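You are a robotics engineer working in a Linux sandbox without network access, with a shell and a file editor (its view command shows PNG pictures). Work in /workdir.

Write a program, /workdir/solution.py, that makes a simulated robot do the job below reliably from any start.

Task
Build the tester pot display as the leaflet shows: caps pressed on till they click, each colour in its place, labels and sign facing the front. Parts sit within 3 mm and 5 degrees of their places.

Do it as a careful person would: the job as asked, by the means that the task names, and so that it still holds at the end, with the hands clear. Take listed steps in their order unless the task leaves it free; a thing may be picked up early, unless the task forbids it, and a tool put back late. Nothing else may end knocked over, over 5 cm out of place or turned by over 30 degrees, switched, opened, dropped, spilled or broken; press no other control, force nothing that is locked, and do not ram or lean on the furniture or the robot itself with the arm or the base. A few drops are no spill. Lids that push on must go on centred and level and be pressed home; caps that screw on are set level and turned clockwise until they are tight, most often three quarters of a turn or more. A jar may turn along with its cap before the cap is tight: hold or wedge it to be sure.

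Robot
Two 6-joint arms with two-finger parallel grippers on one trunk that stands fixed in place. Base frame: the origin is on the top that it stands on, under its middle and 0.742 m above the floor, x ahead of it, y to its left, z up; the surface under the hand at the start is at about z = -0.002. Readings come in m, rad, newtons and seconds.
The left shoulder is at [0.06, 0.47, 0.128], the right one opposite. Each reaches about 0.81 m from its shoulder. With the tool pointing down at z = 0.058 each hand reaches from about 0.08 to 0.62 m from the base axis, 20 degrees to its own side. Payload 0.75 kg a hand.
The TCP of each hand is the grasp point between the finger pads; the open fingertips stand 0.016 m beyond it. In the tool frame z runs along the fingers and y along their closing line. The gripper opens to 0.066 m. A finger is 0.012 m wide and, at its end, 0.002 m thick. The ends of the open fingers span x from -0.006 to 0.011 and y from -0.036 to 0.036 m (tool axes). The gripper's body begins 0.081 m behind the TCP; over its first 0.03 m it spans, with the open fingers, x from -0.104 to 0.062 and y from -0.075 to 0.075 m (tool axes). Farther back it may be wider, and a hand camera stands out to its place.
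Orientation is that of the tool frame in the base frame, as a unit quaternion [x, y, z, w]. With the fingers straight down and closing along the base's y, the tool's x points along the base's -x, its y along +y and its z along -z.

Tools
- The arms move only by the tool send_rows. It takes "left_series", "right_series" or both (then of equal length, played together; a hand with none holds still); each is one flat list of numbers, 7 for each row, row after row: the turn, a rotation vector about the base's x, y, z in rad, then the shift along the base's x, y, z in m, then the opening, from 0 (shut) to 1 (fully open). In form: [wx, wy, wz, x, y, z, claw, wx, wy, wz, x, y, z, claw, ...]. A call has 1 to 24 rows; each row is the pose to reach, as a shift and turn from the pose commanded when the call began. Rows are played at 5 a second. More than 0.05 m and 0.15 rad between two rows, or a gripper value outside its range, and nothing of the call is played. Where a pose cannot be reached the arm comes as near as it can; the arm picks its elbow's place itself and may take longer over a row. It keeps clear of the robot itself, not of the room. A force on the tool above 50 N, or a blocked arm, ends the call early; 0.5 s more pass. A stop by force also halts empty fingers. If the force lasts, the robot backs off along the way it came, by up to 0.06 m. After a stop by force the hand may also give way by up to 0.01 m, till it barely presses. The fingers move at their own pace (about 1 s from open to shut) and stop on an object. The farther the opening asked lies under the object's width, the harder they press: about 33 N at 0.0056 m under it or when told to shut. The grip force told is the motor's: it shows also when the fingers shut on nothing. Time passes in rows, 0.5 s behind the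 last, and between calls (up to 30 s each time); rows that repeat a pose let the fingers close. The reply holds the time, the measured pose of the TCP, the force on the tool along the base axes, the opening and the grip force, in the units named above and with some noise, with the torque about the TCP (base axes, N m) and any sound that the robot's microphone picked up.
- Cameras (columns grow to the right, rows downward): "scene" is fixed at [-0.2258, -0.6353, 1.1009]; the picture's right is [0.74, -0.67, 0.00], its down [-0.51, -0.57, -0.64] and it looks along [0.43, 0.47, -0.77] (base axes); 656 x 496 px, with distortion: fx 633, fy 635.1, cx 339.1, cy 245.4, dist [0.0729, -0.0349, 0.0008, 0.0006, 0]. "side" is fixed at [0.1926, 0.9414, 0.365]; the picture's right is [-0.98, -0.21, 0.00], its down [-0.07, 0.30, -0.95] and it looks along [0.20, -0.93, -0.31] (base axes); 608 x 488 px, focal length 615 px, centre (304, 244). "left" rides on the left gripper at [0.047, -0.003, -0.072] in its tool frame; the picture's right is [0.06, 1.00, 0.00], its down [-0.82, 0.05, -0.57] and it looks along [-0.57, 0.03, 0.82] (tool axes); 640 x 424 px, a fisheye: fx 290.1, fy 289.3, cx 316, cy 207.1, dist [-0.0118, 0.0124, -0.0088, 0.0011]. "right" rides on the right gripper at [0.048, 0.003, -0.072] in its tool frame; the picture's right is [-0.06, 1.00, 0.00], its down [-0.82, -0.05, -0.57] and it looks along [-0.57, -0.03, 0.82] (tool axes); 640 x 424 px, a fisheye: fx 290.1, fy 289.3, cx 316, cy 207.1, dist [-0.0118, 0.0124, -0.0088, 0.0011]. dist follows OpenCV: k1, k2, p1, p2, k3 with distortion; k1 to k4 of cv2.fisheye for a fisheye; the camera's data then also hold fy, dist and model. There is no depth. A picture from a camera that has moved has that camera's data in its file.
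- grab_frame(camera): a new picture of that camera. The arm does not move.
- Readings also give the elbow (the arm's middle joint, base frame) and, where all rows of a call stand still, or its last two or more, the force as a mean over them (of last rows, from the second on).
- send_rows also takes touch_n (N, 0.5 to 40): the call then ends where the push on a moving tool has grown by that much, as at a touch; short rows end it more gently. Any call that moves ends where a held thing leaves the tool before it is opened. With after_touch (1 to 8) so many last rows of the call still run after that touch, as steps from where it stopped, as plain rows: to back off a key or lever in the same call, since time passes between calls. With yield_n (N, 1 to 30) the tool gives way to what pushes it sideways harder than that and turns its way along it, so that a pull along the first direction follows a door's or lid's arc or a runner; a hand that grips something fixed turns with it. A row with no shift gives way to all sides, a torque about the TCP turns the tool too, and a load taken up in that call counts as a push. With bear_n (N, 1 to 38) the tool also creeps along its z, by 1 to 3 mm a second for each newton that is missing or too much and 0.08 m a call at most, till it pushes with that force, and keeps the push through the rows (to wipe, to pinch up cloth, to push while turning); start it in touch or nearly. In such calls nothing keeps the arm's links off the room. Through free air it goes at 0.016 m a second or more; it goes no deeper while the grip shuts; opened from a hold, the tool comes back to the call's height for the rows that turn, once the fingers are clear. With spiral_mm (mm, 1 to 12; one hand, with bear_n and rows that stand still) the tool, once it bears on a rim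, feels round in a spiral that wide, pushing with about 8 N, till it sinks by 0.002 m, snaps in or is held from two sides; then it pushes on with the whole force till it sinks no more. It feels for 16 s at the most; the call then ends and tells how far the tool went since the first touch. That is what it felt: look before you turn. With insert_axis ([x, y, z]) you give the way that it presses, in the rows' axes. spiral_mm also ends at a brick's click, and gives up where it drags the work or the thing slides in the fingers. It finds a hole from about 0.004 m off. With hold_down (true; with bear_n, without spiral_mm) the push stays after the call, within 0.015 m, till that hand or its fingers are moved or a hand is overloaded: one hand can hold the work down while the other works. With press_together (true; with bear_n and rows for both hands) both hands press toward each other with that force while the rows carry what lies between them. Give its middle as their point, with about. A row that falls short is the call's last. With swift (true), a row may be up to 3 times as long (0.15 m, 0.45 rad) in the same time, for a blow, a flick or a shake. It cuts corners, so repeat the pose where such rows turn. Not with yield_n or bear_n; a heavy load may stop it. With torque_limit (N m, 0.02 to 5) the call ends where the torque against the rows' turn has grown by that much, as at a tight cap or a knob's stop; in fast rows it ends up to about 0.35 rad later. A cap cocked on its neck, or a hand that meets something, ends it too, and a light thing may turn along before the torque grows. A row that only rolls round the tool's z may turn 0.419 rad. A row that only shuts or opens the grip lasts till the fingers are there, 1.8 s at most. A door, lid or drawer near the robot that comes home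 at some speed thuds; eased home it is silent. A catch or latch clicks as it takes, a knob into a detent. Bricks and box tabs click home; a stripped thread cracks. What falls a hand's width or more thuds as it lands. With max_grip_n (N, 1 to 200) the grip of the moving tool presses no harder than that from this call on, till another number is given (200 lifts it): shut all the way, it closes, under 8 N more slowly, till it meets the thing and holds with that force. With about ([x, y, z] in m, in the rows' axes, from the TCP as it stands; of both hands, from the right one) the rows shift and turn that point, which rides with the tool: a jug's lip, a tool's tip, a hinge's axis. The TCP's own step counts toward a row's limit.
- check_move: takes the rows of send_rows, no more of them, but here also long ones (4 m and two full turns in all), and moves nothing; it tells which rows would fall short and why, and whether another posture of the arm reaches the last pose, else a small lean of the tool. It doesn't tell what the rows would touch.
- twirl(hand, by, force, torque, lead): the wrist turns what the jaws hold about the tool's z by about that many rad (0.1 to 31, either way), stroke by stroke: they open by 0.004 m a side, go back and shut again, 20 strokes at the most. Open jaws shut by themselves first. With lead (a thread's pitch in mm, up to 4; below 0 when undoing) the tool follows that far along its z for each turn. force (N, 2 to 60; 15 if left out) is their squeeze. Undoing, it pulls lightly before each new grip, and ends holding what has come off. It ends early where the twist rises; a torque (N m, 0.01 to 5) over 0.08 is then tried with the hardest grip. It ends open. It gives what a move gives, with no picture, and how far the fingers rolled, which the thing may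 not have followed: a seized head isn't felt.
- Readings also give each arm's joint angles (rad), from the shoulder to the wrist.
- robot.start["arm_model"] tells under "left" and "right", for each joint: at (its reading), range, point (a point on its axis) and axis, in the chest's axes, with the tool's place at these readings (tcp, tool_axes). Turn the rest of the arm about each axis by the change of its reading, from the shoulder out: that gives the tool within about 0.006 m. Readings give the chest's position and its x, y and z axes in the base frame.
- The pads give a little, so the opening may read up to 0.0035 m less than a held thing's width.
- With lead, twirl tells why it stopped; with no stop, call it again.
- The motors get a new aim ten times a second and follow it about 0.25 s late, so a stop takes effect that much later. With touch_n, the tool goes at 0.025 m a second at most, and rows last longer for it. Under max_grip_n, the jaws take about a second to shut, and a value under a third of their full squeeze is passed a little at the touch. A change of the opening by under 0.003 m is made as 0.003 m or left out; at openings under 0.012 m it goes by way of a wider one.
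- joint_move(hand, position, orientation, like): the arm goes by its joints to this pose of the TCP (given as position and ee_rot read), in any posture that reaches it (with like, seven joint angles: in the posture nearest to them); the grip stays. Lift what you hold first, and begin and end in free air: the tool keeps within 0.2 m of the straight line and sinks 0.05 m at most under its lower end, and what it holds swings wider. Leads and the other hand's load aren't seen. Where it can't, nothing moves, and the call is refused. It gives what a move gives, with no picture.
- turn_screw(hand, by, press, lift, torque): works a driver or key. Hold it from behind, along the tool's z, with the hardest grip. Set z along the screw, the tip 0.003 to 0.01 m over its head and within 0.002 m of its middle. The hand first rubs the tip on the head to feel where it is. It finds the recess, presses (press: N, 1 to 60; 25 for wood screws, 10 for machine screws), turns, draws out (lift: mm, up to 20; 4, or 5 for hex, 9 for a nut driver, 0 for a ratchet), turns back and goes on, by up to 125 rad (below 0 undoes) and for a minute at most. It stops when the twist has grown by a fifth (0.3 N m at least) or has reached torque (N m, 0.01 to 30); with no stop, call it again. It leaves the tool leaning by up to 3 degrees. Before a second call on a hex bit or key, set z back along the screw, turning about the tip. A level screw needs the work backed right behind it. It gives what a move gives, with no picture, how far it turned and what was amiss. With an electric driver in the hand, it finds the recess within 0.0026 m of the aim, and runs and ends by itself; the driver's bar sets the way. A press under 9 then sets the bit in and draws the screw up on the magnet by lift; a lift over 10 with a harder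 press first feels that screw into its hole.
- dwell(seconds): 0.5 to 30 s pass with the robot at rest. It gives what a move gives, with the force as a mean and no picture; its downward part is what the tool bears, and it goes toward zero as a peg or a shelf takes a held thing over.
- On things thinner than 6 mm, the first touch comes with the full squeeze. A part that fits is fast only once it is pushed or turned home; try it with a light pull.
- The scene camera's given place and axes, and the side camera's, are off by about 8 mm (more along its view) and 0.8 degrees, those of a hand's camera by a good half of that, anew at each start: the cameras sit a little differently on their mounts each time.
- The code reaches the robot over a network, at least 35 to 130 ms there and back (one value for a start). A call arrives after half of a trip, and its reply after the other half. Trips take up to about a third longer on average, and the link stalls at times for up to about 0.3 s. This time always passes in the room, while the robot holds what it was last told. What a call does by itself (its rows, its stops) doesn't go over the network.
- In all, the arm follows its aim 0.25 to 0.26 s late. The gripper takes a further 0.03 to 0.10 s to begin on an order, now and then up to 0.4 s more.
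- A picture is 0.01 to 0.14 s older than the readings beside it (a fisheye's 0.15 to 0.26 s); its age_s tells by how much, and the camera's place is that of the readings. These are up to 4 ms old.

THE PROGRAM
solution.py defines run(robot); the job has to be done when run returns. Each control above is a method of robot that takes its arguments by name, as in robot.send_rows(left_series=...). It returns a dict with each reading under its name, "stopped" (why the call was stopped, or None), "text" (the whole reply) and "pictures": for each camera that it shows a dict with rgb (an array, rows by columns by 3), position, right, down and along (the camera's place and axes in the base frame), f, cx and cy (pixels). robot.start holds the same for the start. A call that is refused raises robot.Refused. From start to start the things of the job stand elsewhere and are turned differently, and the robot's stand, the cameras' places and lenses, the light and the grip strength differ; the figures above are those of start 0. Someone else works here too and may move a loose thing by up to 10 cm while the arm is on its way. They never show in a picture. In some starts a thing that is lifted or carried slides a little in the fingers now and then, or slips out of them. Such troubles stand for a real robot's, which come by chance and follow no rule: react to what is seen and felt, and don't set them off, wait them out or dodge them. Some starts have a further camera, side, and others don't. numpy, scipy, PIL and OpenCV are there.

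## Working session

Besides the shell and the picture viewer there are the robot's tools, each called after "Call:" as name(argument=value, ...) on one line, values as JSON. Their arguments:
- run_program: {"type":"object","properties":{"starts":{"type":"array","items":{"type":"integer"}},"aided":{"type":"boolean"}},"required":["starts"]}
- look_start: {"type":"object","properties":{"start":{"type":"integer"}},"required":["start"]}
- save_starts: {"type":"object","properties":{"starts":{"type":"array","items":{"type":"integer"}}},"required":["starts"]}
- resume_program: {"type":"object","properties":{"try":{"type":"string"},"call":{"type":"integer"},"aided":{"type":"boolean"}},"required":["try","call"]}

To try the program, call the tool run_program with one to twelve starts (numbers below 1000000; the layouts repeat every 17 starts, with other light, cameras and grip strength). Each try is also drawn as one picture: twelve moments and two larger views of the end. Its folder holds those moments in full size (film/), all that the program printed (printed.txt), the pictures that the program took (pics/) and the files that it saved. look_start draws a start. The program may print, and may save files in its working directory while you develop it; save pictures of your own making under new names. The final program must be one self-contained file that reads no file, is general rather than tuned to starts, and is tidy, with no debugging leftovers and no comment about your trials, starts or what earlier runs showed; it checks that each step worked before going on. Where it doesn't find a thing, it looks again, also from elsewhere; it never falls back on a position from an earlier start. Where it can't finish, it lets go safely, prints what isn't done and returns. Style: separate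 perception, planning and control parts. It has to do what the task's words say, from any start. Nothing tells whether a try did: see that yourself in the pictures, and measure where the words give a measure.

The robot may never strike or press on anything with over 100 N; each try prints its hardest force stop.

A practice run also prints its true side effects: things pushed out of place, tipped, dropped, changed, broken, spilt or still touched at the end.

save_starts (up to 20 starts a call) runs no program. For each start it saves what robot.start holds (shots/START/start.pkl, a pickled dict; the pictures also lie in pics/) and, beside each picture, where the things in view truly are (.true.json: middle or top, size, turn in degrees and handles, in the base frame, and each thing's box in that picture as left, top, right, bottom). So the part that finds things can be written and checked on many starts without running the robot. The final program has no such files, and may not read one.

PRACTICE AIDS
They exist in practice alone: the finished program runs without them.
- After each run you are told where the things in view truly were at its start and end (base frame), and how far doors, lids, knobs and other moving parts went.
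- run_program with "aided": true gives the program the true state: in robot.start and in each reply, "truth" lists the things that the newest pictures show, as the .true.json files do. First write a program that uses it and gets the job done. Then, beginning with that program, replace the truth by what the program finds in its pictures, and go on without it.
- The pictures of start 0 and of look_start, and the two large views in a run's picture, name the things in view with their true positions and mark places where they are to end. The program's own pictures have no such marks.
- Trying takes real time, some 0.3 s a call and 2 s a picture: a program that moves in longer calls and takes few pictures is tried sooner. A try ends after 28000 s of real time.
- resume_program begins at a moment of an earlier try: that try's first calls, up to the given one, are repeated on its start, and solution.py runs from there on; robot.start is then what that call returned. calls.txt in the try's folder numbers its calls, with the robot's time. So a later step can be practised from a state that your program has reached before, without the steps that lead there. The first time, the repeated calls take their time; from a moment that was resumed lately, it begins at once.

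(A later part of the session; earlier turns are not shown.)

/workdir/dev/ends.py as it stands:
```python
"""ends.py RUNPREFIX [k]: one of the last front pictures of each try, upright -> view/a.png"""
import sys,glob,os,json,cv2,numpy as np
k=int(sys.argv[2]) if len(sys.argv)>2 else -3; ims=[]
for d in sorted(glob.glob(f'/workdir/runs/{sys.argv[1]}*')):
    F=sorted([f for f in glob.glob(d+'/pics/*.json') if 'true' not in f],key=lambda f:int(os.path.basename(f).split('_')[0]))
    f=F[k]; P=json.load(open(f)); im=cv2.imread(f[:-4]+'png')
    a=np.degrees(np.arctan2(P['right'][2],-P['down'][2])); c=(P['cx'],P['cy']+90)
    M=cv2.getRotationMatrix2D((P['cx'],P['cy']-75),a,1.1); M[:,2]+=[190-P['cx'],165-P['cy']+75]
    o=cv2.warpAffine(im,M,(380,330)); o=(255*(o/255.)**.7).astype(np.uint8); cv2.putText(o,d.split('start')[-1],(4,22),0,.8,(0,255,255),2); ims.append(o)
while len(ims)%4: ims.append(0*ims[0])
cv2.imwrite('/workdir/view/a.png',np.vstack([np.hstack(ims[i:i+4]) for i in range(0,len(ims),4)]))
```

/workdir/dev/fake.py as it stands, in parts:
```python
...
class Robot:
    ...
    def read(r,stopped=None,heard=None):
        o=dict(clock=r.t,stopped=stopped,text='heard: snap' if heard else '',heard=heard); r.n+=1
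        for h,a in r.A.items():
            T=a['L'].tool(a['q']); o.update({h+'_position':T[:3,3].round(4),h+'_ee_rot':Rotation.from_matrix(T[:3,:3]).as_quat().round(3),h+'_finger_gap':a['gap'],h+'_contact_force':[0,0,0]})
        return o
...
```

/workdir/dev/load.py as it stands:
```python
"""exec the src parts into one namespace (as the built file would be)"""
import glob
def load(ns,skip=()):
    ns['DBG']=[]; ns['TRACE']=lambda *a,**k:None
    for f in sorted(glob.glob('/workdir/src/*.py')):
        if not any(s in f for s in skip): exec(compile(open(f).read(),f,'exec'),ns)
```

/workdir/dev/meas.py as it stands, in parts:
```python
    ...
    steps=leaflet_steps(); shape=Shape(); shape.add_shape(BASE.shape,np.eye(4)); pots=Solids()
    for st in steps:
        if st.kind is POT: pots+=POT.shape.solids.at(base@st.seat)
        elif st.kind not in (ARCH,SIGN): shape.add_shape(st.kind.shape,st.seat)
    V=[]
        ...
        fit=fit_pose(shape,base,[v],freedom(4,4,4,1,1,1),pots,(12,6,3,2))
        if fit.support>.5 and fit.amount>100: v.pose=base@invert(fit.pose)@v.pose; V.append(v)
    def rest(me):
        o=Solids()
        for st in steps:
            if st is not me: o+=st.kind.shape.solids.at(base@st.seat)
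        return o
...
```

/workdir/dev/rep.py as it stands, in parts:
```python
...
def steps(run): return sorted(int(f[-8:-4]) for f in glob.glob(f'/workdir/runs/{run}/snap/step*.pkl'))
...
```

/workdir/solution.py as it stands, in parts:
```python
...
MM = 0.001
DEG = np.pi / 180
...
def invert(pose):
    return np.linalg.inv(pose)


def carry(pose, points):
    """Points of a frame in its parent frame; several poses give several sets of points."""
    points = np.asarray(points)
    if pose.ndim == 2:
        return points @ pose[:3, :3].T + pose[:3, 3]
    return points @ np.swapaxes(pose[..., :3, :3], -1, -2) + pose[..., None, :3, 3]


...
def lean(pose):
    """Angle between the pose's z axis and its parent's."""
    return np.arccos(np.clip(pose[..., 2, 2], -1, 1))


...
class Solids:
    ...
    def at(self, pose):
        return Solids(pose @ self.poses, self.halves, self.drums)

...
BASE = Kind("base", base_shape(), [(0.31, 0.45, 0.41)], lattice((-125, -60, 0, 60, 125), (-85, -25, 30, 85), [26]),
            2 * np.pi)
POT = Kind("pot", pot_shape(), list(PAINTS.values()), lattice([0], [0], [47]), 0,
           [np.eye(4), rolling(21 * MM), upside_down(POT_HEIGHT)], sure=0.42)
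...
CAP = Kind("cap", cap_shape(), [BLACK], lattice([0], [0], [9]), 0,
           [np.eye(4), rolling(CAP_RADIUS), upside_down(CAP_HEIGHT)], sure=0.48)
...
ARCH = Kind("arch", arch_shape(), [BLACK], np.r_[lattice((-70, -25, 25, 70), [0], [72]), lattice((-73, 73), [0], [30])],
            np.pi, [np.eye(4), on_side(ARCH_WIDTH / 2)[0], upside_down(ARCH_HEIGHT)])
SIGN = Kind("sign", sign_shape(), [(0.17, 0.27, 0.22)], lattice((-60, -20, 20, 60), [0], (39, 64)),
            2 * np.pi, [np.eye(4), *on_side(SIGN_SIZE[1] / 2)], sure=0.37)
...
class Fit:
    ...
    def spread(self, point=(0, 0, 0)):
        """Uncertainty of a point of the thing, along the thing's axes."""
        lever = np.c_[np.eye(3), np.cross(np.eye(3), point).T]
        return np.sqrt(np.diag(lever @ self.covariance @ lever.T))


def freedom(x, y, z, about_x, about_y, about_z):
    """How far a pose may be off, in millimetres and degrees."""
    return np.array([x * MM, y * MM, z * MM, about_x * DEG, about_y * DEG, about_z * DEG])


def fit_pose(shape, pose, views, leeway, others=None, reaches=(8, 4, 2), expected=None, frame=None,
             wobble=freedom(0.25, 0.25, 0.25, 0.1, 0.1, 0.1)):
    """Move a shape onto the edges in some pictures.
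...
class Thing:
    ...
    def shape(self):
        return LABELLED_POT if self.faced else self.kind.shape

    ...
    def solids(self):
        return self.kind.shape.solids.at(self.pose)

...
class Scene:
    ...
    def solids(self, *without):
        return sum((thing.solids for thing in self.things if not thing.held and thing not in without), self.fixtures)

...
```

Call:
run_program(starts=[112,113,114,115,116,117,118,119,120,121])

```text
start 112: the program ran to its end; ended at 1399 s after 1039 calls; force stops 0; side effects: none; picture: runs/049_start112/film.png
truly, at the start (base frame, m): display base middle [0.299, 0.073, 0.004], turned 172.0 degrees; short post middle [0.382, -0.268, 0.029], turned -161.0 degrees; short post middle [0.2, -0.374, 0.029], turned -16.0 degrees; long post middle [0.412, -0.351, 0.062], turned -95.0 degrees; long post middle [0.472, -0.356, 0.062], turned -95.0 degrees; long shelf middle [0.306, -0.128, -0.004], turned 1.0 degrees; short shelf middle [0.253, -0.216, -0.004], turned -4.0 degrees; sign arch middle [0.536, 0.33, 0.039], turned -92.0 degrees; header sign middle [0.559, -0.3, 0.031], turned -95.0 degrees; red tester pot middle [0.394, 0.332, 0.017], turned -85.0 degrees; orange tester pot middle [0.467, 0.424, 0.017], turned -114.0 degrees; yellow tester pot middle [0.282, 0.232, 0.017], turned -69.0 degrees; green tester pot middle [0.388, 0.397, 0.017], turned -111.0 degrees; teal tester pot middle [0.274, 0.416, 0.017], turned -79.0 degrees; blue tester pot middle [0.492, 0.174, 0.017], turned -115.0 degrees; purple tester pot middle [0.179, 0.271, 0.017], turned -84.0 degrees
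truly, at the end (base frame, m): display base middle [0.299, 0.073, 0.004], turned 172.0 degrees; short post middle [0.404, 0.056, 0.039], turned -109.0 degrees; short post middle [0.196, 0.084, 0.039], turned -96.0 degrees; long post middle [0.363, -0.003, 0.067], turned -50.0 degrees; long post middle [0.218, 0.017, 0.067], turned -50.0 degrees; long shelf middle [0.3, 0.071, 0.062], turned 172.0 degrees; short shelf middle [0.291, 0.007, 0.112], turned -8.0 degrees; sign arch middle [0.291, 0.007, 0.157], turned 172.0 degrees; header sign middle [0.293, 0.008, 0.22], turned 172.0 degrees; red tester pot middle [0.404, 0.12, 0.037], turned 173.0 degrees; orange tester pot middle [0.34, 0.129, 0.037], turned 172.0 degrees; yellow tester pot middle [0.276, 0.138, 0.037], turned 170.0 degrees; green tester pot middle [0.213, 0.146, 0.037], turned 173.0 degrees; teal tester pot middle [0.363, 0.062, 0.087], turned 172.0 degrees; blue tester pot middle [0.301, 0.071, 0.087], turned 171.0 degrees; purple tester pot middle [0.236, 0.079, 0.087], turned 172.0 degrees
Setback: the yellow is not where it was.
The display is built.

start 113: the program ran to its end; ended at 1959 s after 1465 calls; force stops 0; side effects: none; picture: runs/049_start113/film.png
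truly, at the start (base frame, m): display base middle [0.405, -0.1, 0.004], turned -95.0 degrees; short post middle [0.477, -0.468, 0.029], turned 144.0 degrees; short post middle [0.153, -0.056, 0.029], turned 91.0 degrees; long post middle [0.338, -0.47, 0.062], turned -93.0 degrees; long post middle [0.398, -0.474, 0.062], turned -93.0 degrees; long shelf middle [0.23, -0.272, -0.004], turned -6.0 degrees; short shelf middle [0.313, -0.358, -0.004], turned -3.0 degrees; sign arch middle [0.518, 0.182, 0.039], turned -94.0 degrees; header sign middle [0.577, -0.462, 0.031], turned -107.0 degrees; red tester pot middle [0.361, 0.188, 0.017], turned -71.0 degrees; orange tester pot middle [0.45, 0.284, 0.017], turned -101.0 degrees; yellow tester pot middle [0.186, 0.063, 0.017], turned -49.0 degrees; green tester pot middle [0.386, 0.267, 0.017], turned -104.0 degrees; teal tester pot middle [0.18, 0.287, 0.017], turned -63.0 degrees; blue tester pot middle [0.459, 0.115, 0.017], turned -11.0 degrees; purple tester pot middle [0.269, 0.137, 0.017], turned -96.0 degrees
truly, at the end (base frame, m): display base middle [0.405, -0.1, 0.004], turned -95.0 degrees; short post middle [0.4, -0.204, 0.039], turned 145.0 degrees; short post middle [0.417, 0.005, 0.039], turned 109.0 degrees; long post middle [0.466, -0.177, 0.067], turned -29.0 degrees; long post middle [0.479, -0.032, 0.067], turned 114.0 degrees; long shelf middle [0.409, -0.099, 0.062], turned -95.0 degrees; short shelf middle [0.473, -0.104, 0.112], turned -95.0 degrees; sign arch middle [0.473, -0.105, 0.157], turned -95.0 degrees; header sign middle [0.473, -0.104, 0.22], turned -95.0 degrees; red tester pot middle [0.353, 0.001, 0.037], turned -96.0 degrees; orange tester pot middle [0.348, -0.062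, 0.037], turned -94.0 degrees; yellow tester pot middle [0.342, -0.126, 0.037], turned -95.0 degrees; green tester pot middle [0.337, -0.189, 0.037], turned -95.0 degrees; teal tester pot middle [0.415, -0.034, 0.087], turned -96.0 degrees; blue tester pot middle [0.409, -0.098, 0.087], turned -95.0 degrees; purple tester pot middle [0.404, -0.163, 0.087], turned -92.0 degrees
Setback: the right arm was stopped: stopped in row 6 (right hand): the held thing left the tool; the commanded pose is now the measured one.
Setback: the left arm was stopped: stopped in row 6 (left hand): the held thing left the tool; the commanded pose is now the measured one.
Setback: the left arm was stopped: stopped in row 8 (left hand): the held thing left the tool; the commanded pose is now the measured one.
Setback: the right arm was stopped: stopped in row 6 (right hand): the held thing left the tool; the commanded pose is now the measured one.
The display is built.

start 114: the program ran to its end; ended at 1453 s after 1070 calls; force stops 0; side effects: none; picture: runs/049_start114/film.png
truly, at the start (base frame, m): display base middle [0.337, -0.035, 0.008], turned -12.0 degrees; short post middle [0.229, -0.508, 0.034], turned -146.0 degrees; short post middle [0.289, -0.345, 0.013], turned 0.0 degrees; long post middle [0.374, -0.43, 0.066], turned -87.0 degrees; long post middle [0.434, -0.428, 0.066], turned -87.0 degrees; long shelf middle [0.298, -0.236, 0.0], turned -168.0 degrees; short shelf middle [0.315, -0.345, 0.0], turned 3.0 degrees; sign arch middle [0.463, 0.249, 0.043], turned -87.0 degrees; header sign middle [0.595, -0.362, 0.035], turned -83.0 degrees; red tester pot middle [0.303, 0.253, 0.021], turned -75.0 degrees; orange tester pot middle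 [0.397, 0.34, 0.021], turned -120.0 degrees; yellow tester pot middle [0.17, 0.134, 0.021], turned -91.0 degrees; green tester pot middle [0.317, 0.329, 0.021], turned -87.0 degrees; teal tester pot middle [0.096, 0.29, 0.021], turned -71.0 degrees; blue tester pot middle [0.395, 0.138, 0.021], turned -132.0 degrees; purple tester pot middle [0.191, 0.214, 0.021], turned 90.0 degrees
truly, at the end (base frame, m): display base middle [0.337, -0.035, 0.008], turned -12.0 degrees; short post middle [0.441, -0.054, 0.044], turned 154.0 degrees; short post middle [0.236, -0.011, 0.044], turned -8.0 degrees; long post middle [0.28, 0.045, 0.071], turned -17.0 degrees; long post middle [0.423, 0.016, 0.071], turned 150.0 degrees; long shelf middle [0.339, -0.032, 0.066], turned 168.0 degrees; short shelf middle [0.352, 0.03, 0.116], turned 168.0 degrees; sign arch middle [0.351, 0.031, 0.161], turned 168.0 degrees; header sign middle [0.353, 0.031, 0.224], turned -12.0 degrees; red tester pot middle [0.231, -0.074, 0.041], turned -13.0 degrees; orange tester pot middle [0.294, -0.088, 0.041], turned -12.0 degrees; yellow tester pot middle [0.356, -0.101, 0.041], turned -10.0 degrees; green tester pot middle [0.42, -0.114, 0.041], turned -12.0 degrees; teal tester pot middle [0.277, -0.02, 0.091], turned -14.0 degrees; blue tester pot middle [0.339, -0.032, 0.091], turned -12.0 degrees; purple tester pot middle [0.403, -0.045, 0.091], turned -11.0 degrees
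The display is built.

start 115: the program ran to its end; ended at 1853 s after 1328 calls; force stops 0; side effects: none; picture: runs/049_start115/film.png
truly, at the start (base frame, m): display base middle [0.294, -0.026, 0.005], turned -19.0 degrees; short post middle [0.138, -0.356, 0.03], turned -108.0 degrees; short post middle [0.401, -0.525, 0.03], turned 30.0 degrees; long post middle [0.361, -0.425, 0.063], turned -92.0 degrees; long post middle [0.421, -0.427, 0.063], turned -92.0 degrees; long shelf middle [0.259, -0.23, -0.003], turned -12.0 degrees; short shelf middle [0.287, -0.337, -0.003], turned -4.0 degrees; sign arch middle [0.466, 0.251, 0.04], turned -90.0 degrees; header sign middle [0.57, -0.397, 0.032], turned -91.0 degrees; red tester pot middle [0.318, 0.243, 0.018], turned -68.0 degrees; orange tester pot middle [0.389, 0.331, 0.018], turned -119.0 degrees; yellow tester pot middle [0.203, 0.173, 0.018], turned -54.0 degrees; green tester pot middle [0.322, 0.314, 0.018], turned -101.0 degrees; teal tester pot middle [0.176, 0.325, 0.018], turned -56.0 degrees; blue tester pot middle [0.384, 0.154, 0.018], turned -113.0 degrees; purple tester pot middle [0.112, 0.22, 0.018], turned -115.0 degrees
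truly, at the end (base frame, m): display base middle [0.294, -0.026, 0.005], turned -19.0 degrees; short post middle [0.395, -0.057, 0.04], turned 54.0 degrees; long post middle [0.246, 0.06, 0.068], turned -36.0 degrees; long post middle [0.385, 0.014, 0.068], turned 119.0 degrees; long shelf middle [0.296, -0.023, 0.063], turned -19.0 degrees; short shelf middle [0.316, 0.037, 0.113], turned 161.0 degrees; sign arch middle [0.316, 0.037, 0.158], turned 161.0 degrees; header sign middle [0.317, 0.037, 0.221], turned -19.0 degrees; red tester pot middle [0.184, -0.053, 0.038], turned -20.0 degrees; orange tester pot middle [0.245, -0.074, 0.038], turned -19.0 degrees; yellow tester pot middle [0.305, -0.094, 0.038], turned -19.0 degrees; green tester pot middle [0.365, -0.115, 0.038], turned -19.0 degrees; teal tester pot middle [0.235, -0.003, 0.088], turned -18.0 degrees; blue tester pot middle [0.296, -0.023, 0.088], turned -18.0 degrees; purple tester pot middle [0.356, -0.043, 0.088], turned -20.0 degrees; pink tester pot middle [0.286, 0.047, 0.138], turned -18.0 degrees
Setback: the left arm was stopped: stopped in row 6 (left hand): the held thing left the tool; the commanded pose is now the measured one.
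The display is built.

start 116: the program ran to its end; ended at 1316 s after 1006 calls; force stops 0; side effects: none; picture: runs/049_start116/film.png
truly, at the start (base frame, m): display base middle [0.354, -0.16, 0.007], turned -161.0 degrees; short post middle [0.569, -0.519, 0.032], turned 19.0 degrees; short post middle [0.577, -0.563, 0.032], turned 139.0 degrees; long post middle [0.387, -0.525, 0.065], turned -78.0 degrees; long post middle [0.446, -0.513, 0.065], turned -78.0 degrees; long shelf middle [0.348, -0.334, -0.001], turned -172.0 degrees; short shelf middle [0.307, -0.439, -0.001], turned -6.0 degrees; sign arch middle [0.473, 0.165, 0.042], turned -84.0 degrees; header sign middle [0.648, -0.449, 0.034], turned -94.0 degrees; red tester pot middle [0.319, 0.148, 0.02], turned -55.0 degrees; orange tester pot middle [0.39, 0.231, 0.02], turned -107.0 degrees; yellow tester pot middle [0.239, 0.026, 0.02], turned -86.0 degrees; green tester pot middle [0.302, 0.224, 0.02], turned -101.0 degrees; teal tester pot middle [0.146, 0.12, 0.02], turned -73.0 degrees; blue tester pot middle [0.425, 0.03, 0.02], turned -160.0 degrees; purple tester pot middle [0.24, 0.127, 0.02], turned -39.0 degrees
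truly, at the end (base frame, m): display base middle [0.354, -0.16, 0.007], turned -161.0 degrees; short post middle [0.455, -0.13, 0.042], turned 74.0 degrees; short post middle [0.256, -0.197, 0.042], turned -142.0 degrees; long post middle [0.307, -0.247, 0.07], turned -36.0 degrees; long post middle [0.446, -0.2, 0.07], turned -36.0 degrees; long shelf middle [0.357, -0.163, 0.064], turned -161.0 degrees; short shelf middle [0.377, -0.224, 0.114], turned 19.0 degrees; sign arch middle [0.377, -0.223, 0.159], turned -161.0 degrees; header sign middle [0.377, -0.223, 0.222], turned -161.0 degrees; red tester pot middle [0.425, -0.071, 0.04], turned -162.0 degrees; orange tester pot middle [0.366, -0.091, 0.04], turned -161.0 degrees; yellow tester pot middle [0.304, -0.113, 0.04], turned -161.0 degrees; green tester pot middle [0.244, -0.132, 0.04], turned -160.0 degrees; teal tester pot middle [0.418, -0.143, 0.089], turned -162.0 degrees; blue tester pot middle [0.358, -0.164, 0.089], turned -161.0 degrees; purple tester pot middle [0.296, -0.183, 0.089], turned -161.0 degrees
The display is built.

start 117: the program ran to its end; ended at 1356 s after 1045 calls; force stops 0; side effects: none; picture: runs/049_start117/film.png
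truly, at the start (base frame, m): display base middle [0.391, 0.046, 0.008], turned 91.0 degrees; short post middle [0.141, -0.285, 0.033], turned -140.0 degrees; short post middle [0.2, -0.234, 0.033], turned -160.0 degrees; long post middle [0.369, -0.335, 0.066], turned -80.0 degrees; long post middle [0.428, -0.324, 0.066], turned -80.0 degrees; long shelf middle [0.355, -0.177, 0.0], turned 6.0 degrees; short shelf middle [0.155, 0.007, 0.0], turned -61.0 degrees; sign arch middle [0.511, 0.336, 0.043], turned -92.0 degrees; header sign middle [0.585, -0.287, 0.035], turned -101.0 degrees; red tester pot middle [0.369, 0.346, 0.021], turned -85.0 degrees; orange tester pot middle [0.44, 0.43, 0.021], turned -111.0 degrees; yellow tester pot middle [0.194, 0.169, 0.021], turned -78.0 degrees; green tester pot middle [0.352, 0.434, 0.021], turned -9.0 degrees; teal tester pot middle [0.136, 0.33, 0.021], turned -53.0 degrees; blue tester pot middle [0.425, 0.244, 0.021], turned -121.0 degrees; purple tester pot middle [0.268, 0.262, 0.021], turned -98.0 degrees
truly, at the end (base frame, m): display base middle [0.391, 0.046, 0.008], turned 91.0 degrees; short post middle [0.386, 0.151, 0.043], turned 47.0 degrees; short post middle [0.39, -0.059, 0.043], turned -117.0 degrees; long post middle [0.325, -0.028, 0.071], turned -83.0 degrees; long post middle [0.322, 0.118, 0.071], turned -35.0 degrees; long shelf middle [0.387, 0.046, 0.066], turned -89.0 degrees; short shelf middle [0.323, 0.045, 0.116], turned -89.0 degrees; sign arch middle [0.323, 0.045, 0.161], turned -89.0 degrees; header sign middle [0.323, 0.044, 0.224], turned 91.0 degrees; red tester pot middle [0.452, -0.048, 0.041], turned 92.0 degrees; orange tester pot middle [0.453, 0.015, 0.041],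 turned 91.0 degrees; yellow tester pot middle [0.452, 0.079, 0.041], turned 91.0 degrees; green tester pot middle [0.45, 0.143, 0.041], turned 91.0 degrees; teal tester pot middle [0.388, -0.017, 0.091], turned 92.0 degrees; blue tester pot middle [0.386, 0.047, 0.091], turned 91.0 degrees; purple tester pot middle [0.386, 0.11, 0.091], turned 92.0 degrees
The display is built.

start 118: the program ran to its end; ended at 1680 s after 1209 calls; force stops 0; side effects: none; picture: runs/049_start118/film.png
truly, at the start (base frame, m): display base middle [0.364, 0.04, 0.012], turned -174.0 degrees; short post middle [0.401, -0.419, 0.037], turned 166.0 degrees; short post middle [0.611, -0.247, 0.037], turned -21.0 degrees; long post middle [0.368, -0.34, 0.07], turned -88.0 degrees; long post middle [0.428, -0.339, 0.07], turned -88.0 degrees; long shelf middle [0.176, -0.143, 0.004], turned 167.0 degrees; short shelf middle [0.092, -0.263, 0.004], turned -164.0 degrees; sign arch middle [0.482, 0.339, 0.047], turned -89.0 degrees; header sign middle [0.543, -0.331, 0.039], turned -93.0 degrees; red tester pot middle [0.322, 0.329, 0.025], turned -56.0 degrees; orange tester pot middle [0.419, 0.42, 0.025], turned -131.0 degrees; yellow tester pot middle [0.316, 0.192, 0.025], turned -96.0 degrees; green tester pot middle [0.306, 0.406, 0.025], turned -104.0 degrees; teal tester pot middle [0.143, 0.334, 0.025], turned -172.0 degrees; blue tester pot middle [0.406, 0.2, 0.025], turned -115.0 degrees; purple tester pot middle [0.16, 0.259, 0.025], turned -61.0 degrees
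truly, at the end (base frame, m): display base middle [0.364, 0.04, 0.012], turned -174.0 degrees; short post middle [0.26, 0.026, 0.047], turned -105.0 degrees; short post middle [0.469, 0.047, 0.047], turned 8.0 degrees; long post middle [0.298, -0.035, 0.075], turned -13.0 degrees; long post middle [0.443, -0.02, 0.075], turned -61.0 degrees; long shelf middle [0.364, 0.036, 0.07], turned -174.0 degrees; short shelf middle [0.371, -0.028, 0.12], turned 5.0 degrees; sign arch middle [0.37, -0.028, 0.165], turned 6.0 degrees; header sign middle [0.369, -0.028, 0.228], turned -174.0 degrees; red tester pot middle [0.454, 0.11, 0.045], turned -175.0 degrees; orange tester pot middle [0.39, 0.103, 0.045], turned -175.0 degrees; yellow tester pot middle [0.326, 0.097, 0.045], turned -175.0 degrees; green tester pot middle [0.262, 0.09, 0.045], turned -174.0 degrees; teal tester pot middle [0.427, 0.044, 0.095], turned -173.0 degrees; blue tester pot middle [0.365, 0.036, 0.095], turned -175.0 degrees; purple tester pot middle [0.301, 0.029, 0.095], turned -175.0 degrees
Setback: the yellow is not where it was.
Setback: the right arm was stopped: stopped in row 6 (right hand): the held thing left the tool; the commanded pose is now the measured one.
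The display is built.

start 119: the program ran to its end; ended at 1600 s after 1161 calls; force stops 0; side effects: none; picture: runs/049_start119/film.png
truly, at the start (base frame, m): display base middle [0.322, 0.087, 0.011], turned -98.0 degrees; short post middle [0.143, -0.366, 0.036], turned 31.0 degrees; short post middle [0.473, -0.056, 0.036], turned 98.0 degrees; long post middle [0.355, -0.324, 0.069], turned -112.0 degrees; long post middle [0.411, -0.346, 0.069], turned -112.0 degrees; long shelf middle [0.324, -0.128, 0.003], turned 170.0 degrees; short shelf middle [0.303, -0.21, 0.003], turned -8.0 degrees; sign arch middle [0.545, 0.35, 0.046], turned -100.0 degrees; header sign middle [0.621, -0.274, 0.038], turned -107.0 degrees; red tester pot middle [0.409, 0.379, 0.024], turned 64.0 degrees; orange tester pot middle [0.49, 0.446, 0.024], turned -126.0 degrees; yellow tester pot middle [0.177, 0.186, 0.024], turned -88.0 degrees; green tester pot middle [0.407, 0.455, 0.024], turned -134.0 degrees; teal tester pot middle [0.293, 0.471, 0.024], turned -67.0 degrees; blue tester pot middle [0.518, 0.142, 0.024], turned -165.0 degrees; purple tester pot middle [0.226, 0.288, 0.024], turned -66.0 degrees
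truly, at the end (base frame, m): display base middle [0.322, 0.087, 0.011], turned -98.0 degrees; short post middle [0.311, -0.017, 0.046], turned -43.0 degrees; short post middle [0.341, 0.191, 0.046], turned 132.0 degrees; long post middle [0.399, 0.15, 0.074], turned 59.0 degrees; long post middle [0.379, 0.005, 0.074], turned 124.0 degrees; long shelf middle [0.326, 0.087, 0.069], turned 82.0 degrees; short shelf middle [0.388, 0.078, 0.119], turned -98.0 degrees; sign arch middle [0.389, 0.077, 0.164], turned -98.0 degrees; header sign middle [0.389, 0.077, 0.227], turned -98.0 degrees; red tester pot middle [0.276, 0.191, 0.044], turned -97.0 degrees; orange tester pot middle [0.268, 0.126, 0.044], turned -99.0 degrees; yellow tester pot middle [0.258, 0.063, 0.044], turned -96.0 degrees; green tester pot middle [0.248, 0.0, 0.044], turned -96.0 degrees; teal tester pot middle [0.335, 0.151, 0.094], turned -99.0 degrees; blue tester pot middle [0.327, 0.086, 0.094], turned -99.0 degrees; purple tester pot middle [0.317, 0.024, 0.094], turned -100.0 degrees
Setback: the left arm was stopped: stopped in row 6 (left hand): the held thing left the tool; the commanded pose is now the measured one.
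Setback: the long shelf is not where it was.
The display is built.

start 120: the program ran to its end; ended at 1447 s after 1090 calls; force stops 0; side effects: none; picture: runs/049_start120/film.png
truly, at the start (base frame, m): display base middle [0.247, 0.014, 0.011], turned 95.0 degrees; short post middle [0.34, -0.42, 0.036], turned -58.0 degrees; short post middle [0.486, -0.403, 0.036], turned -17.0 degrees; long post middle [0.364, -0.358, 0.069], turned -89.0 degrees; long post middle [0.424, -0.357, 0.069], turned -89.0 degrees; long shelf middle [0.381, -0.195, 0.003], turned 0.0 degrees; short shelf middle [0.114, -0.248, 0.003], turned 171.0 degrees; sign arch middle [0.47, 0.319, 0.046], turned -89.0 degrees; header sign middle [0.557, -0.291, 0.038], turned -93.0 degrees; red tester pot middle [0.303, 0.326, 0.024], turned -68.0 degrees; orange tester pot middle [0.379, 0.399, 0.024], turned -114.0 degrees; yellow tester pot middle [0.102, 0.173, 0.024], turned 3.0 degrees; green tester pot middle [0.304, 0.392, 0.024], turned -86.0 degrees; teal tester pot middle [0.166, 0.33, 0.024], turned -81.0 degrees; blue tester pot middle [0.39, 0.178, 0.024], turned -162.0 degrees; purple tester pot middle [0.236, 0.246, 0.024], turned -111.0 degrees
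truly, at the end (base frame, m): display base middle [0.247, 0.014, 0.011], turned 95.0 degrees; short post middle [0.254, -0.091, 0.046], turned -22.0 degrees; short post middle [0.235, 0.118, 0.046], turned -90.0 degrees; long post middle [0.187, -0.065, 0.074], turned -78.0 degrees; long post middle [0.173, 0.081, 0.074], turned -19.0 degrees; long shelf middle [0.244, 0.014, 0.069], turned 95.0 degrees; short shelf middle [0.181, 0.008, 0.119], turned -85.0 degrees; sign arch middle [0.181, 0.008, 0.164], turned 95.0 degrees; header sign middle [0.181, 0.009, 0.227], turned 95.0 degrees; red tester pot middle [0.315, -0.076, 0.044], turned 93.0 degrees; orange tester pot middle [0.311, -0.012, 0.044], turned 95.0 degrees; yellow tester pot middle [0.305, 0.052, 0.044], turned 95.0 degrees; green tester pot middle [0.299, 0.114, 0.044], turned 96.0 degrees; teal tester pot middle [0.25, -0.05, 0.094], turned 95.0 degrees; blue tester pot middle [0.244, 0.015, 0.094], turned 95.0 degrees; purple tester pot middle [0.238, 0.078, 0.094], turned 95.0 degrees
The display is built.

start 121: the program ran to its end; ended at 1466 s after 1085 calls; force stops 0; side effects: none; picture: runs/049_start121/film.png
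truly, at the start (base frame, m): display base middle [0.372, -0.075, 0.009], turned -12.0 degrees; short post middle [0.185, -0.197, 0.035], turned -171.0 degrees; short post middle [0.494, -0.577, 0.035], turned 160.0 degrees; long post middle [0.326, -0.478, 0.067], turned -89.0 degrees; long post middle [0.386, -0.478, 0.067], turned -89.0 degrees; long shelf middle [0.376, -0.238, 0.001], turned 171.0 degrees; short shelf middle [0.272, -0.378, 0.001], turned -7.0 degrees; sign arch middle [0.5, 0.155, 0.044], turned -97.0 degrees; header sign middle [0.536, -0.446, 0.036], turned -63.0 degrees; red tester pot middle [0.351, 0.178, 0.022], turned -94.0 degrees; orange tester pot middle [0.446, 0.269, 0.022], turned -121.0 degrees; yellow tester pot middle [0.174, 0.02, 0.022], turned -85.0 degrees; green tester pot middle [0.362, 0.277, 0.022], turned -93.0 degrees; teal tester pot middle [0.192, 0.321, 0.022], turned 143.0 degrees; blue tester pot middle [0.422, 0.12, 0.022], turned -104.0 degrees; purple tester pot middle [0.267, 0.205, 0.022], turned 47.0 degrees
truly, at the end (base frame, m): display base middle [0.372, -0.075, 0.009], turned -12.0 degrees; short post middle [0.269, -0.051, 0.045], turned 153.0 degrees; short post middle [0.476, -0.093, 0.045], turned -117.0 degrees; long post middle [0.314, 0.005, 0.072], turned -6.0 degrees; long post middle [0.457, -0.025, 0.072], turned 174.0 degrees; long shelf middle [0.372, -0.072, 0.067], turned 168.0 degrees; short shelf middle [0.384, -0.01, 0.117], turned 169.0 degrees; sign arch middle [0.385, -0.01, 0.162], turned -11.0 degrees; header sign middle [0.384, -0.009, 0.225], turned -11.0 degrees; red tester pot middle [0.266, -0.116, 0.042], turned -11.0 degrees; orange tester pot middle [0.328,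 -0.128, 0.042], turned -10.0 degrees; yellow tester pot middle [0.391, -0.142, 0.042], turned -13.0 degrees; green tester pot middle [0.454, -0.155, 0.042], turned -11.0 degrees; teal tester pot middle [0.309, -0.059, 0.092], turned -10.0 degrees; blue tester pot middle [0.371, -0.072, 0.092], turned -13.0 degrees; purple tester pot middle [0.434, -0.085, 0.092], turned -11.0 degrees
The display is built.
```

```bash
cd /workdir && python - <<'EOF'
import re
s=open('dev/m048.py').read().split('\nprint()\n')[0]
D='''D={112:"299 73 4 172;404 56 39 0;196 84 39 0;363 -3 67 0;218 17 67 0;300 71 62 172;291 7 112 -8;291 7 157 172;293 8 220 172;404 120 37 173;340 129 37 172;276 138 37 170;213 146 37 173;363 62 87 172;301 71 87 171;236 79 87 172",
113:"405 -100 4 -95;400 -204 39 0;417 5 39 0;466 -177 67 0;479 -32 67 0;409 -99 62 -95;473 -104 112 -95;473 -105 157 -95;473 -104 220 -95;353 1 37 -96;348 -62 37 -94;342 -126 37 -95;337 -189 37 -95;415 -34 87 -96;409 -98 87 -95;404 -163 87 -92",
114:"337 -35 8 -12;441 -54 44 0;236 -11 44 0;280 45 71 0;423 16 71 0;339 -32 66 168;352 30 116 168;351 31 161 168;353 31 224 -12;231 -74 41 -13;294 -88 41 -12;356 -101 41 -10;420 -114 41 -12;277 -20 91 -14;339 -32 91 -12;403 -45 91 -11",
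115:"294 -26 5 -19;395 -57 40 0;395 -57 40 0;246 60 68 0;385 14 68 0;296 -23 63 -19;316 37 113 161;316 37 158 161;317 37 221 -19;184 -53 38 -20;245 -74 38 -19;305 -94 38 -19;365 -115 38 -19;235 -3 88 -18;296 -23 88 -18;356 -43 88 -20",
116:"354 -160 7 -161;455 -130 42 0;256 -197 42 0;307 -247 70 0;446 -200 70 0;357 -163 64 -161;377 -224 114 19;377 -223 159 -161;377 -223 222 -161;425 -71 40 -162;366 -91 40 -161;304 -113 40 -161;244 -132 40 -160;418 -143 89 -162;358 -164 89 -161;296 -183 89 -161",
117:"391 46 8 91;386 151 43 0;390 -59 43 0;325 -28 71 0;322 118 71 0;387 46 66 -89;323 45 116 -89;323 45 161 -89;323 44 224 91;452 -48 41 92;453 15 41 91;452 79 41 91;450 143 41 91;388 -17 91 92;386 47 91 91;386 110 91 92",
118:"364 40 12 -174;260 26 47 0;469 47 47 0;298 -35 75 0;443 -20 75 0;364 36 70 -174;371 -28 120 5;370 -28 165 6;369 -28 228 -174;454 110 45 -175;390 103 45 -175;326 97 45 -175;262 90 45 -174;427 44 95 -173;365 36 95 -175;301 29 95 -175",
119:"322 87 11 -98;311 -17 46 0;341 191 46 0;399 150 74 0;379 5 74 0;326 87 69 82;388 78 119 -98;389 77 164 -98;389 77 227 -98;276 191 44 -97;268 126 44 -99;258 63 44 -96;248 0 44 -96;335 151 94 -99;327 86 94 -99;317 24 94 -100",
120:"247 14 11 95;254 -91 46 0;235 118 46 0;187 -65 74 0;173 81 74 0;244 14 69 95;181 8 119 -85;181 8 164 95;181 9 227 95;315 -76 44 93;311 -12 44 95;305 52 44 95;299 114 44 96;250 -50 94 95;244 15 94 95;238 78 94 95",
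121:"372 -75 9 -12;269 -51 45 0;476 -93 45 0;314 5 72 0;457 -25 72 0;372 -72 67 168;384 -10 117 169;385 -10 162 -11;384 -9 225 -11;266 -116 42 -11;328 -128 42 -10;391 -142 42 -13;454 -155 42 -11;309 -59 92 -10;371 -72 92 -13;434 -85 92 -11"}
'''
exec(re.sub(r'D=\{.*?\}\n',lambda m:D,s,flags=re.S))
EOF
(timeout 500 python dev/meas.py runs/049_start11[2-6] > /tmp/m5.txt 2>&1 & timeout 500 python dev/meas.py runs/049_start11[7-9] runs/049_start12? > /tmp/m6.txt 2>&1; wait); cat /tmp/m5.txt /tmp/m6.txt | sed -E 's/cap ([0-9.]+)\([^,]*,[^,]*,([^)]*)\)/cap \1 z\2/g; s/\([^)]*\)//g'; python dev/ends.py 049; cmp solution.py runs/049_start112/solution.py && echo same
```

```text
112 worst 3.6 mm (sign) worst 2 deg (yellow)
113 worst 2.9 mm (teal) worst 3 deg (purple)
114 worst 2.8 mm (purple) worst 2 deg (yellow)
115 worst 1.4 mm (lp) worst 1 deg (red)
116 worst 3.4 mm (blue) worst 1 deg (red)
117 worst 2.3 mm (blue) worst 1 deg (red)
118 worst 2.4 mm (sign) worst 1 deg (sshelf)
119 worst 2.3 mm (orange) worst 2 deg (yellow)
120 worst 1.3 mm (blue) worst 2 deg (red)
121 worst 2.0 mm (sshelf) worst 2 deg (orange)
start112 14 red 1.3 -0° | oran 0.1 -0° | yell 0.6 -2° | gree 0.5 2° | long 0.7 | cap 0.5 z0.6 | cap 0.4 z0.3 | teal 0.5 -1° | blue 1.1 -2° | purp 0.2 0° | shor 0.6 | pink 1.7 -1° | grey 0.2 1°
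start113 11 red 0.9 -1° | oran 0.2 1° | yell 0.4 1° | gree 1.1 -0° | long 0.7 | cap 0.2 z0.8 | cap 0.2 z0.4 | teal 1.5 -1° | blue 1.0 -0° | purp 0.3 3° | shor 0.4 | pink 0.3 -1° | grey 1.0 -1°
start114 14 red 0.7 0° | oran 0.4 1° | yell 0.5 1° | gree 0.9 -1° | long 0.7 | cap 0.3 z0.0 | cap 0.3 z-0.0 | teal 0.8 -2° | blue 0.5 1° | purp 1.4 1° | shor 0.3 | pink 0.2 1° | grey 1.3 -0°
start115 16 red 0.4 -1° | oran 0.3 -0° | yell 0.4 -1° | gree 0.6 -0° | long 0.4 | cap 0.2 z0.6 | cap 0.4 z0.4 | teal 0.2 0° | blue 0.3 0° | purp 0.5 -2° | shor 0.3 | pink 0.2 1° | grey 1.5 -1°
start116 15 red 1.5 -1° | oran 1.4 -0° | yell 0.8 -0° | gree 1.4 0° | long 0.8 | cap 0.1 z0.5 | cap 0.0 z0.3 | teal 1.6 -1° | blue 2.0 -1° | purp 1.3 -1° | shor 0.7 | pink 1.6 1° | grey 1.3 -1°
start117 10 red 1.5 -2° | oran 0.5 -0° | yell 0.8 -0° | gree 0.4 0° | long 0.2 | cap 0.7 z0.2 | cap 0.1 z0.5 | teal 0.8 0° | blue 1.3 -0° | purp 0.4 1° | shor 0.6 | pink 1.2 0° | grey 1.9 -1°
start118 15 red 0.3 -2° | oran 0.2 -1° | yell 0.5 -1° | gree 0.1 -0° | long 0.6 | cap 0.1 z0.6 | cap 0.3 z0.1 | teal 1.1 0° | blue 1.1 -1° | purp 1.0 -0° | shor 0.3 | pink 0.8 -1° | grey 0.8 -1°
start119 14 red 0.6 1° | oran 1.1 -0° | yell 0.8 2° | gree 0.4 2° | long 1.0 | cap 1.0 z0.2 | cap 1.1 z-0.1 | teal 1.9 -1° | blue 1.6 -1° | purp 1.9 -2° | shor 0.4 | pink 1.3 1° | grey 0.2 -1°
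start120 18 red 1.6 -2° | oran 0.8 0° | yell 0.7 -0° | gree 1.0 -5° | long 0.5 | cap 0.3 z0.5 | cap 0.3 z0.5 | teal 0.3 0° | blue 1.8 -0° | purp 0.6 0° | shor 0.4 | pink 0.4 1° | grey 0.8 0°
start121 7 red 1.0 1° | oran 0.3 2° | yell 1.0 -1° | gree 1.1 0° | long 0.5 | cap 0.3 z0.5 | cap 0.7 z0.5 | teal 0.7 3° | blue 0.7 -2° | purp 0.5 0° | shor 0.5 | pink 0.7 -0° | grey 0.5 -1°
same
```

```bash
cd /workdir && python - <<'EOF'
s=open('dev/meas.py').read()
s=s.replace("v.pose=base@invert(fit.pose)@v.pose; V.append(v)","v.pose=base@invert(fit.pose)@v.pose; v.late=f in F[-4:]; V.append(v)")
s=s.replace("elif st.kind not in (ARCH,SIGN): shape","elif st.kind is not SIGN: shape")
i=s.index("    for st in steps:\n        if st.kind in (POT,CAP)")
s=s[:i]+'''    L=[v for v in V if v.late]; E={}
    for st in steps[-2:]:
        seat=b@st.seat; o=rest(st)+BASE.shape.solids.at(b)
        fit=fit_pose(st.kind.shape,seat,L,freedom(3,.7,1,3,.5,.7),o,(8,4,2,2)); e=E[st.name]=invert(seat)@fit.pose
        m=(carry(e,st.kind.middle)-st.kind.middle)/MM
        out.append('%s %.1f (%.1f,%.1f,%.1f) sd %s lean %.1f sup %.2f'%(st.name,np.linalg.norm(m),*m,fit.spread(st.kind.middle)/MM,lean(e)/DEG,fit.support))
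    print(d.split('_')[-1],len(L),' | '.join(out),flush=True)
'''
open('dev/meas2.py','w').write(s)
EOF
(timeout 560 python dev/meas2.py runs/048_start* > /tmp/m7.txt 2>&1 & timeout 560 python dev/meas2.py runs/049_start* > /tmp/m8.txt 2>&1; wait); cat /tmp/m7.txt /tmp/m8.txt; grep -n -A16 "def arch_shape" solution.py; grep -n -A14 "def sign_shape" solution.py
```

```text
start100 4 arch 0.9 (-0.7,-0.1,-0.5) sd [0.2 0.2 0.2] lean 0.0 sup 0.69 | sign 1.3 (-1.2,0.4,0.3) sd [0.2 0.2 0.2] lean 0.5 sup 0.77
start101 4 arch 0.9 (0.1,0.5,-0.8) sd [0.2 0.3 0.2] lean 0.1 sup 0.83 | sign 1.5 (-1.1,1.1,0.1) sd [0.2 0.3 0.2] lean 0.6 sup 0.83
start102 4 arch 0.3 (0.1,-0.1,-0.2) sd [0.2 0.2 0.2] lean 0.2 sup 0.82 | sign 1.6 (-1.5,0.3,0.5) sd [0.2 0.2 0.1] lean 0.5 sup 0.80
start103 4 arch 0.3 (-0.0,-0.3,-0.1) sd [0.2 0.2 0.2] lean 0.1 sup 0.71 | sign 1.3 (-1.2,-0.0,0.5) sd [0.2 0.2 0.2] lean 0.4 sup 0.81
start104 3 arch 0.5 (0.2,-0.2,-0.4) sd [0.2 0.2 0.2] lean 0.7 sup 0.79 | sign 1.8 (1.6,0.7,0.2) sd [0.2 0.2 0.2] lean 0.5 sup 0.80
start105 4 arch 0.5 (0.3,0.3,-0.2) sd [0.2 0.2 0.2] lean 0.2 sup 0.74 | sign 0.9 (-0.9,-0.0,0.1) sd [0.2 0.2 0.2] lean 0.2 sup 0.79
start106 3 arch 0.7 (0.1,0.3,-0.6) sd [0.2 0.3 0.2] lean 0.0 sup 0.83 | sign 1.2 (0.2,1.2,0.1) sd [0.2 0.2 0.2] lean 0.7 sup 0.81
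start107 3 arch 0.5 (-0.4,0.1,-0.3) sd [0.2 0.3 0.2] lean 0.2 sup 0.79 | sign 1.1 (0.3,0.9,0.5) sd [0.2 0.3 0.2] lean 0.7 sup 0.79
start108 4 arch 0.8 (0.5,0.2,-0.5) sd [0.2 0.2 0.2] lean 0.1 sup 0.84 | sign 1.1 (0.6,0.9,0.2) sd [0.2 0.2 0.2] lean 0.1 sup 0.76
start109 4 arch 0.7 (0.4,-0.4,-0.4) sd [0.2 0.2 0.2] lean 0.2 sup 0.87 | sign 1.2 (-0.9,0.6,0.5) sd [0.2 0.2 0.2] lean 0.2 sup 0.82
start110 4 arch 0.5 (0.2,-0.2,-0.4) sd [0.2 0.2 0.2] lean 0.3 sup 0.81 | sign 1.0 (1.0,0.2,0.3) sd [0.2 0.2 0.2] lean 0.6 sup 0.81
start111 4 arch 0.6 (0.4,0.3,-0.2) sd [0.2 0.2 0.2] lean 0.1 sup 0.81 | sign 0.7 (0.1,0.7,0.3) sd [0.2 0.2 0.2] lean 0.1 sup 0.77
start112 4 arch 1.0 (-0.5,-0.6,-0.5) sd [0.2 0.2 0.2] lean 0.5 sup 0.75 | sign 1.5 (-1.4,-0.6,0.2) sd [0.2 0.2 0.2] lean 0.6 sup 0.75
start113 4 arch 0.5 (-0.1,0.4,-0.3) sd [0.2 0.2 0.2] lean 0.1 sup 0.84 | sign 1.4 (-1.2,0.6,0.3) sd [0.2 0.2 0.2] lean 0.7 sup 0.81
start114 4 arch 0.5 (-0.2,0.0,-0.4) sd [0.2 0.2 0.2] lean 0.4 sup 0.81 | sign 1.5 (1.4,0.4,0.1) sd [0.2 0.2 0.2] lean 0.0 sup 0.75
start115 4 arch 0.6 (0.4,-0.1,-0.4) sd [0.2 0.2 0.2] lean 0.2 sup 0.83 | sign 1.4 (1.3,0.4,0.2) sd [0.2 0.2 0.2] lean 0.7 sup 0.79
start116 4 arch 0.9 (-0.6,0.0,-0.7) sd [0.2 0.2 0.2] lean 0.2 sup 0.80 | sign 1.0 (-0.6,0.8,0.1) sd [0.2 0.2 0.2] lean 0.5 sup 0.81
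start117 4 arch 0.5 (0.3,-0.2,-0.3) sd [0.2 0.2 0.2] lean 0.3 sup 0.64 | sign 0.6 (-0.4,0.4,0.1) sd [0.2 0.2 0.2] lean 0.2 sup 0.80
start118 4 arch 0.8 (0.5,0.3,-0.5) sd [0.2 0.2 0.2] lean 0.1 sup 0.80 | sign 1.6 (1.1,1.2,0.2) sd [0.2 0.2 0.2] lean 1.0 sup 0.79
start119 4 arch 0.2 (0.1,0.1,-0.1) sd [0.2 0.2 0.2] lean 0.1 sup 0.79 | sign 0.9 (-0.5,0.4,0.7) sd [0.2 0.2 0.1] lean 0.3 sup 0.77
start120 4 arch 0.7 (0.2,-0.3,-0.6) sd [0.2 0.2 0.2] lean 0.1 sup 0.75 | sign 2.1 (2.1,-0.2,0.1) sd [0.2 0.2 0.2] lean 0.8 sup 0.82
start121 3 arch 0.5 (-0.3,0.2,-0.4) sd [0.2 0.2 0.2] lean 0.1 sup 0.74 | sign 1.6 (-0.7,1.4,0.3) sd [0.2 0.2 0.2] lean 0.4 sup 0.80
441:def arch_shape():
442-    shape = Shape(tone=-1, spacing=4 * MM)
443-    shape.add_box(169 * MM, ARCH_WIDTH, 63.3 * MM, ARCH_HEIGHT)
444-    for side in (-1, 1):
445-        shape.add_drum(9.1 * MM, 0, 63.3 * MM, side * LONG_SOCKET[0], rims=(-1,))
446-        ends = [(x, side * 2.6 * MM, ARCH_HEIGHT) for x in (-77 * MM, 77 * MM)]
447-        shape.line(*ends, UP, UP, darker=(0, -side, 0))
448-        ends = [(side * 77 * MM, y, ARCH_HEIGHT) for y in (-2.6 * MM, 2.6 * MM)]
449-        shape.line(*ends, UP, UP, darker=(-side, 0, 0))
450-    return shape
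451-
452-
453-def sign_shape():
454-    shape, front = Shape(spacing=5 * MM, grazing=0), (0, -1, 0)
455-    length, thickness, height = SIGN_SIZE
456-    shape.add_box(length, thickness, 0, height)
457-    for x, side in itertools.product(SWATCHES, (-1, 1)):
453:def sign_shape():
454-    shape, front = Shape(spacing=5 * MM, grazing=0), (0, -1, 0)
455-    length, thickness, height = SIGN_SIZE
456-    shape.add_box(length, thickness, 0, height)
457-    for x, side in itertools.product(SWATCHES, (-1, 1)):
458-        low, high = ((x + side * 6.8 * MM, -thickness / 2, z) for z in (17.5 * MM, 34.5 * MM))
459-        shape.line(low, high, front, front)
460-    for z in (17.5 * MM, 34.5 * MM):
461-        shape.line((SWATCHES[0], -thickness / 2, z), (SWATCHES[-1], -thickness / 2, z), front, front)
462-    return shape
463-
464-
465-def rack_shape():
466-    shape = Shape(spacing=5 * MM)
467-    shape.add_box(236 * MM, 50 * MM, 0, RACK_HEIGHT)
```

View /workdir/view/a.png

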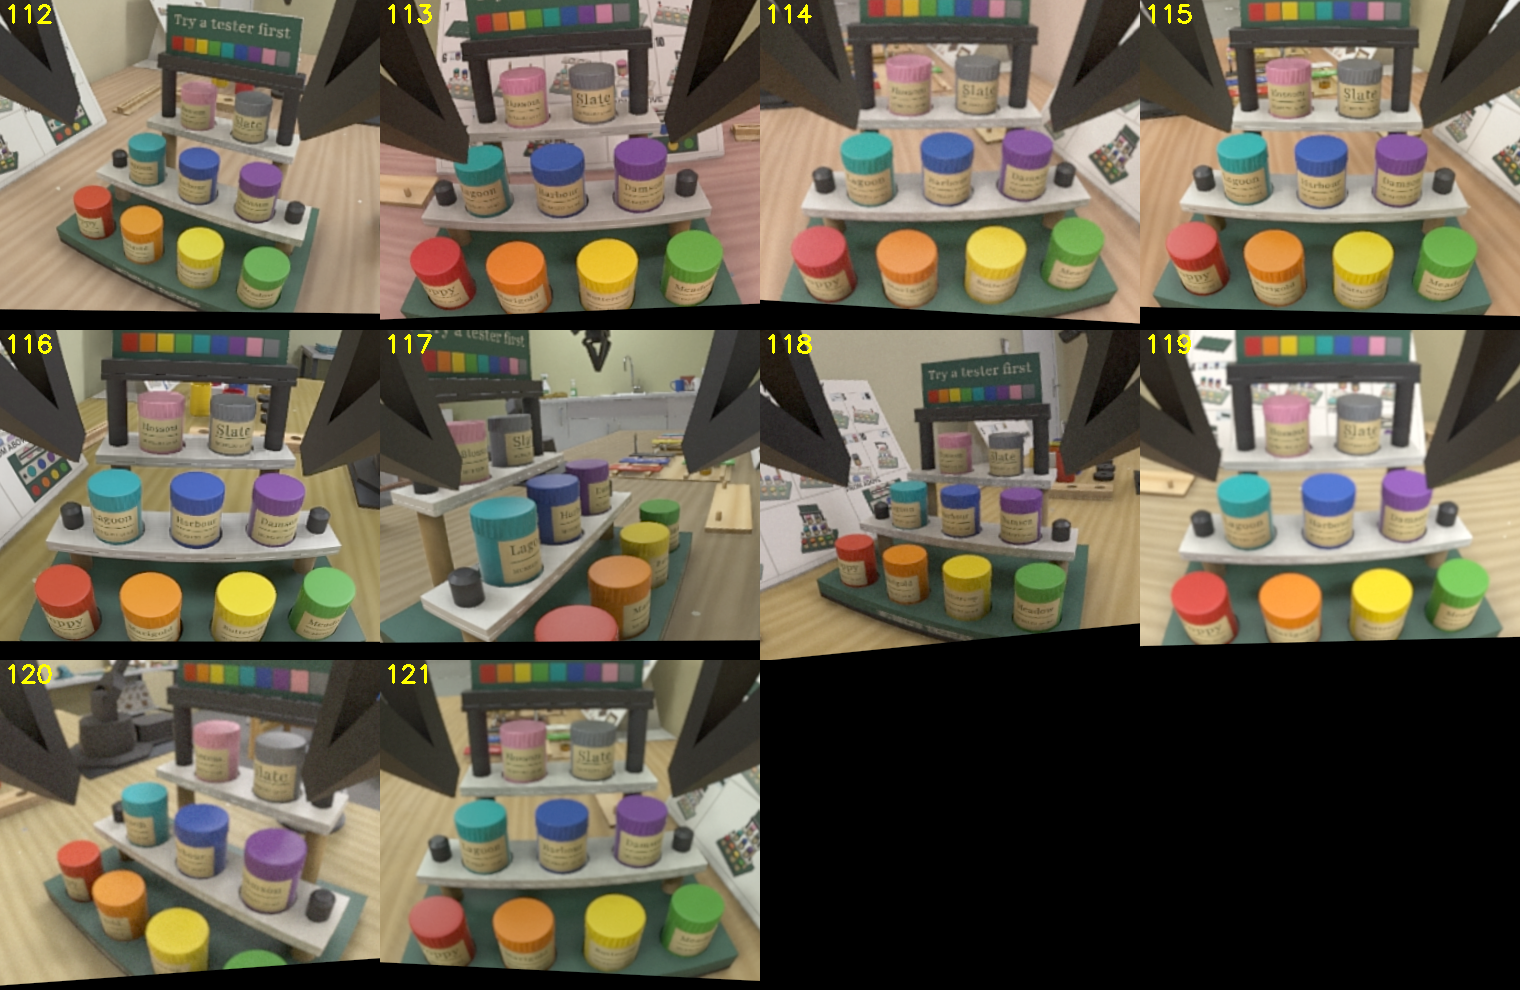

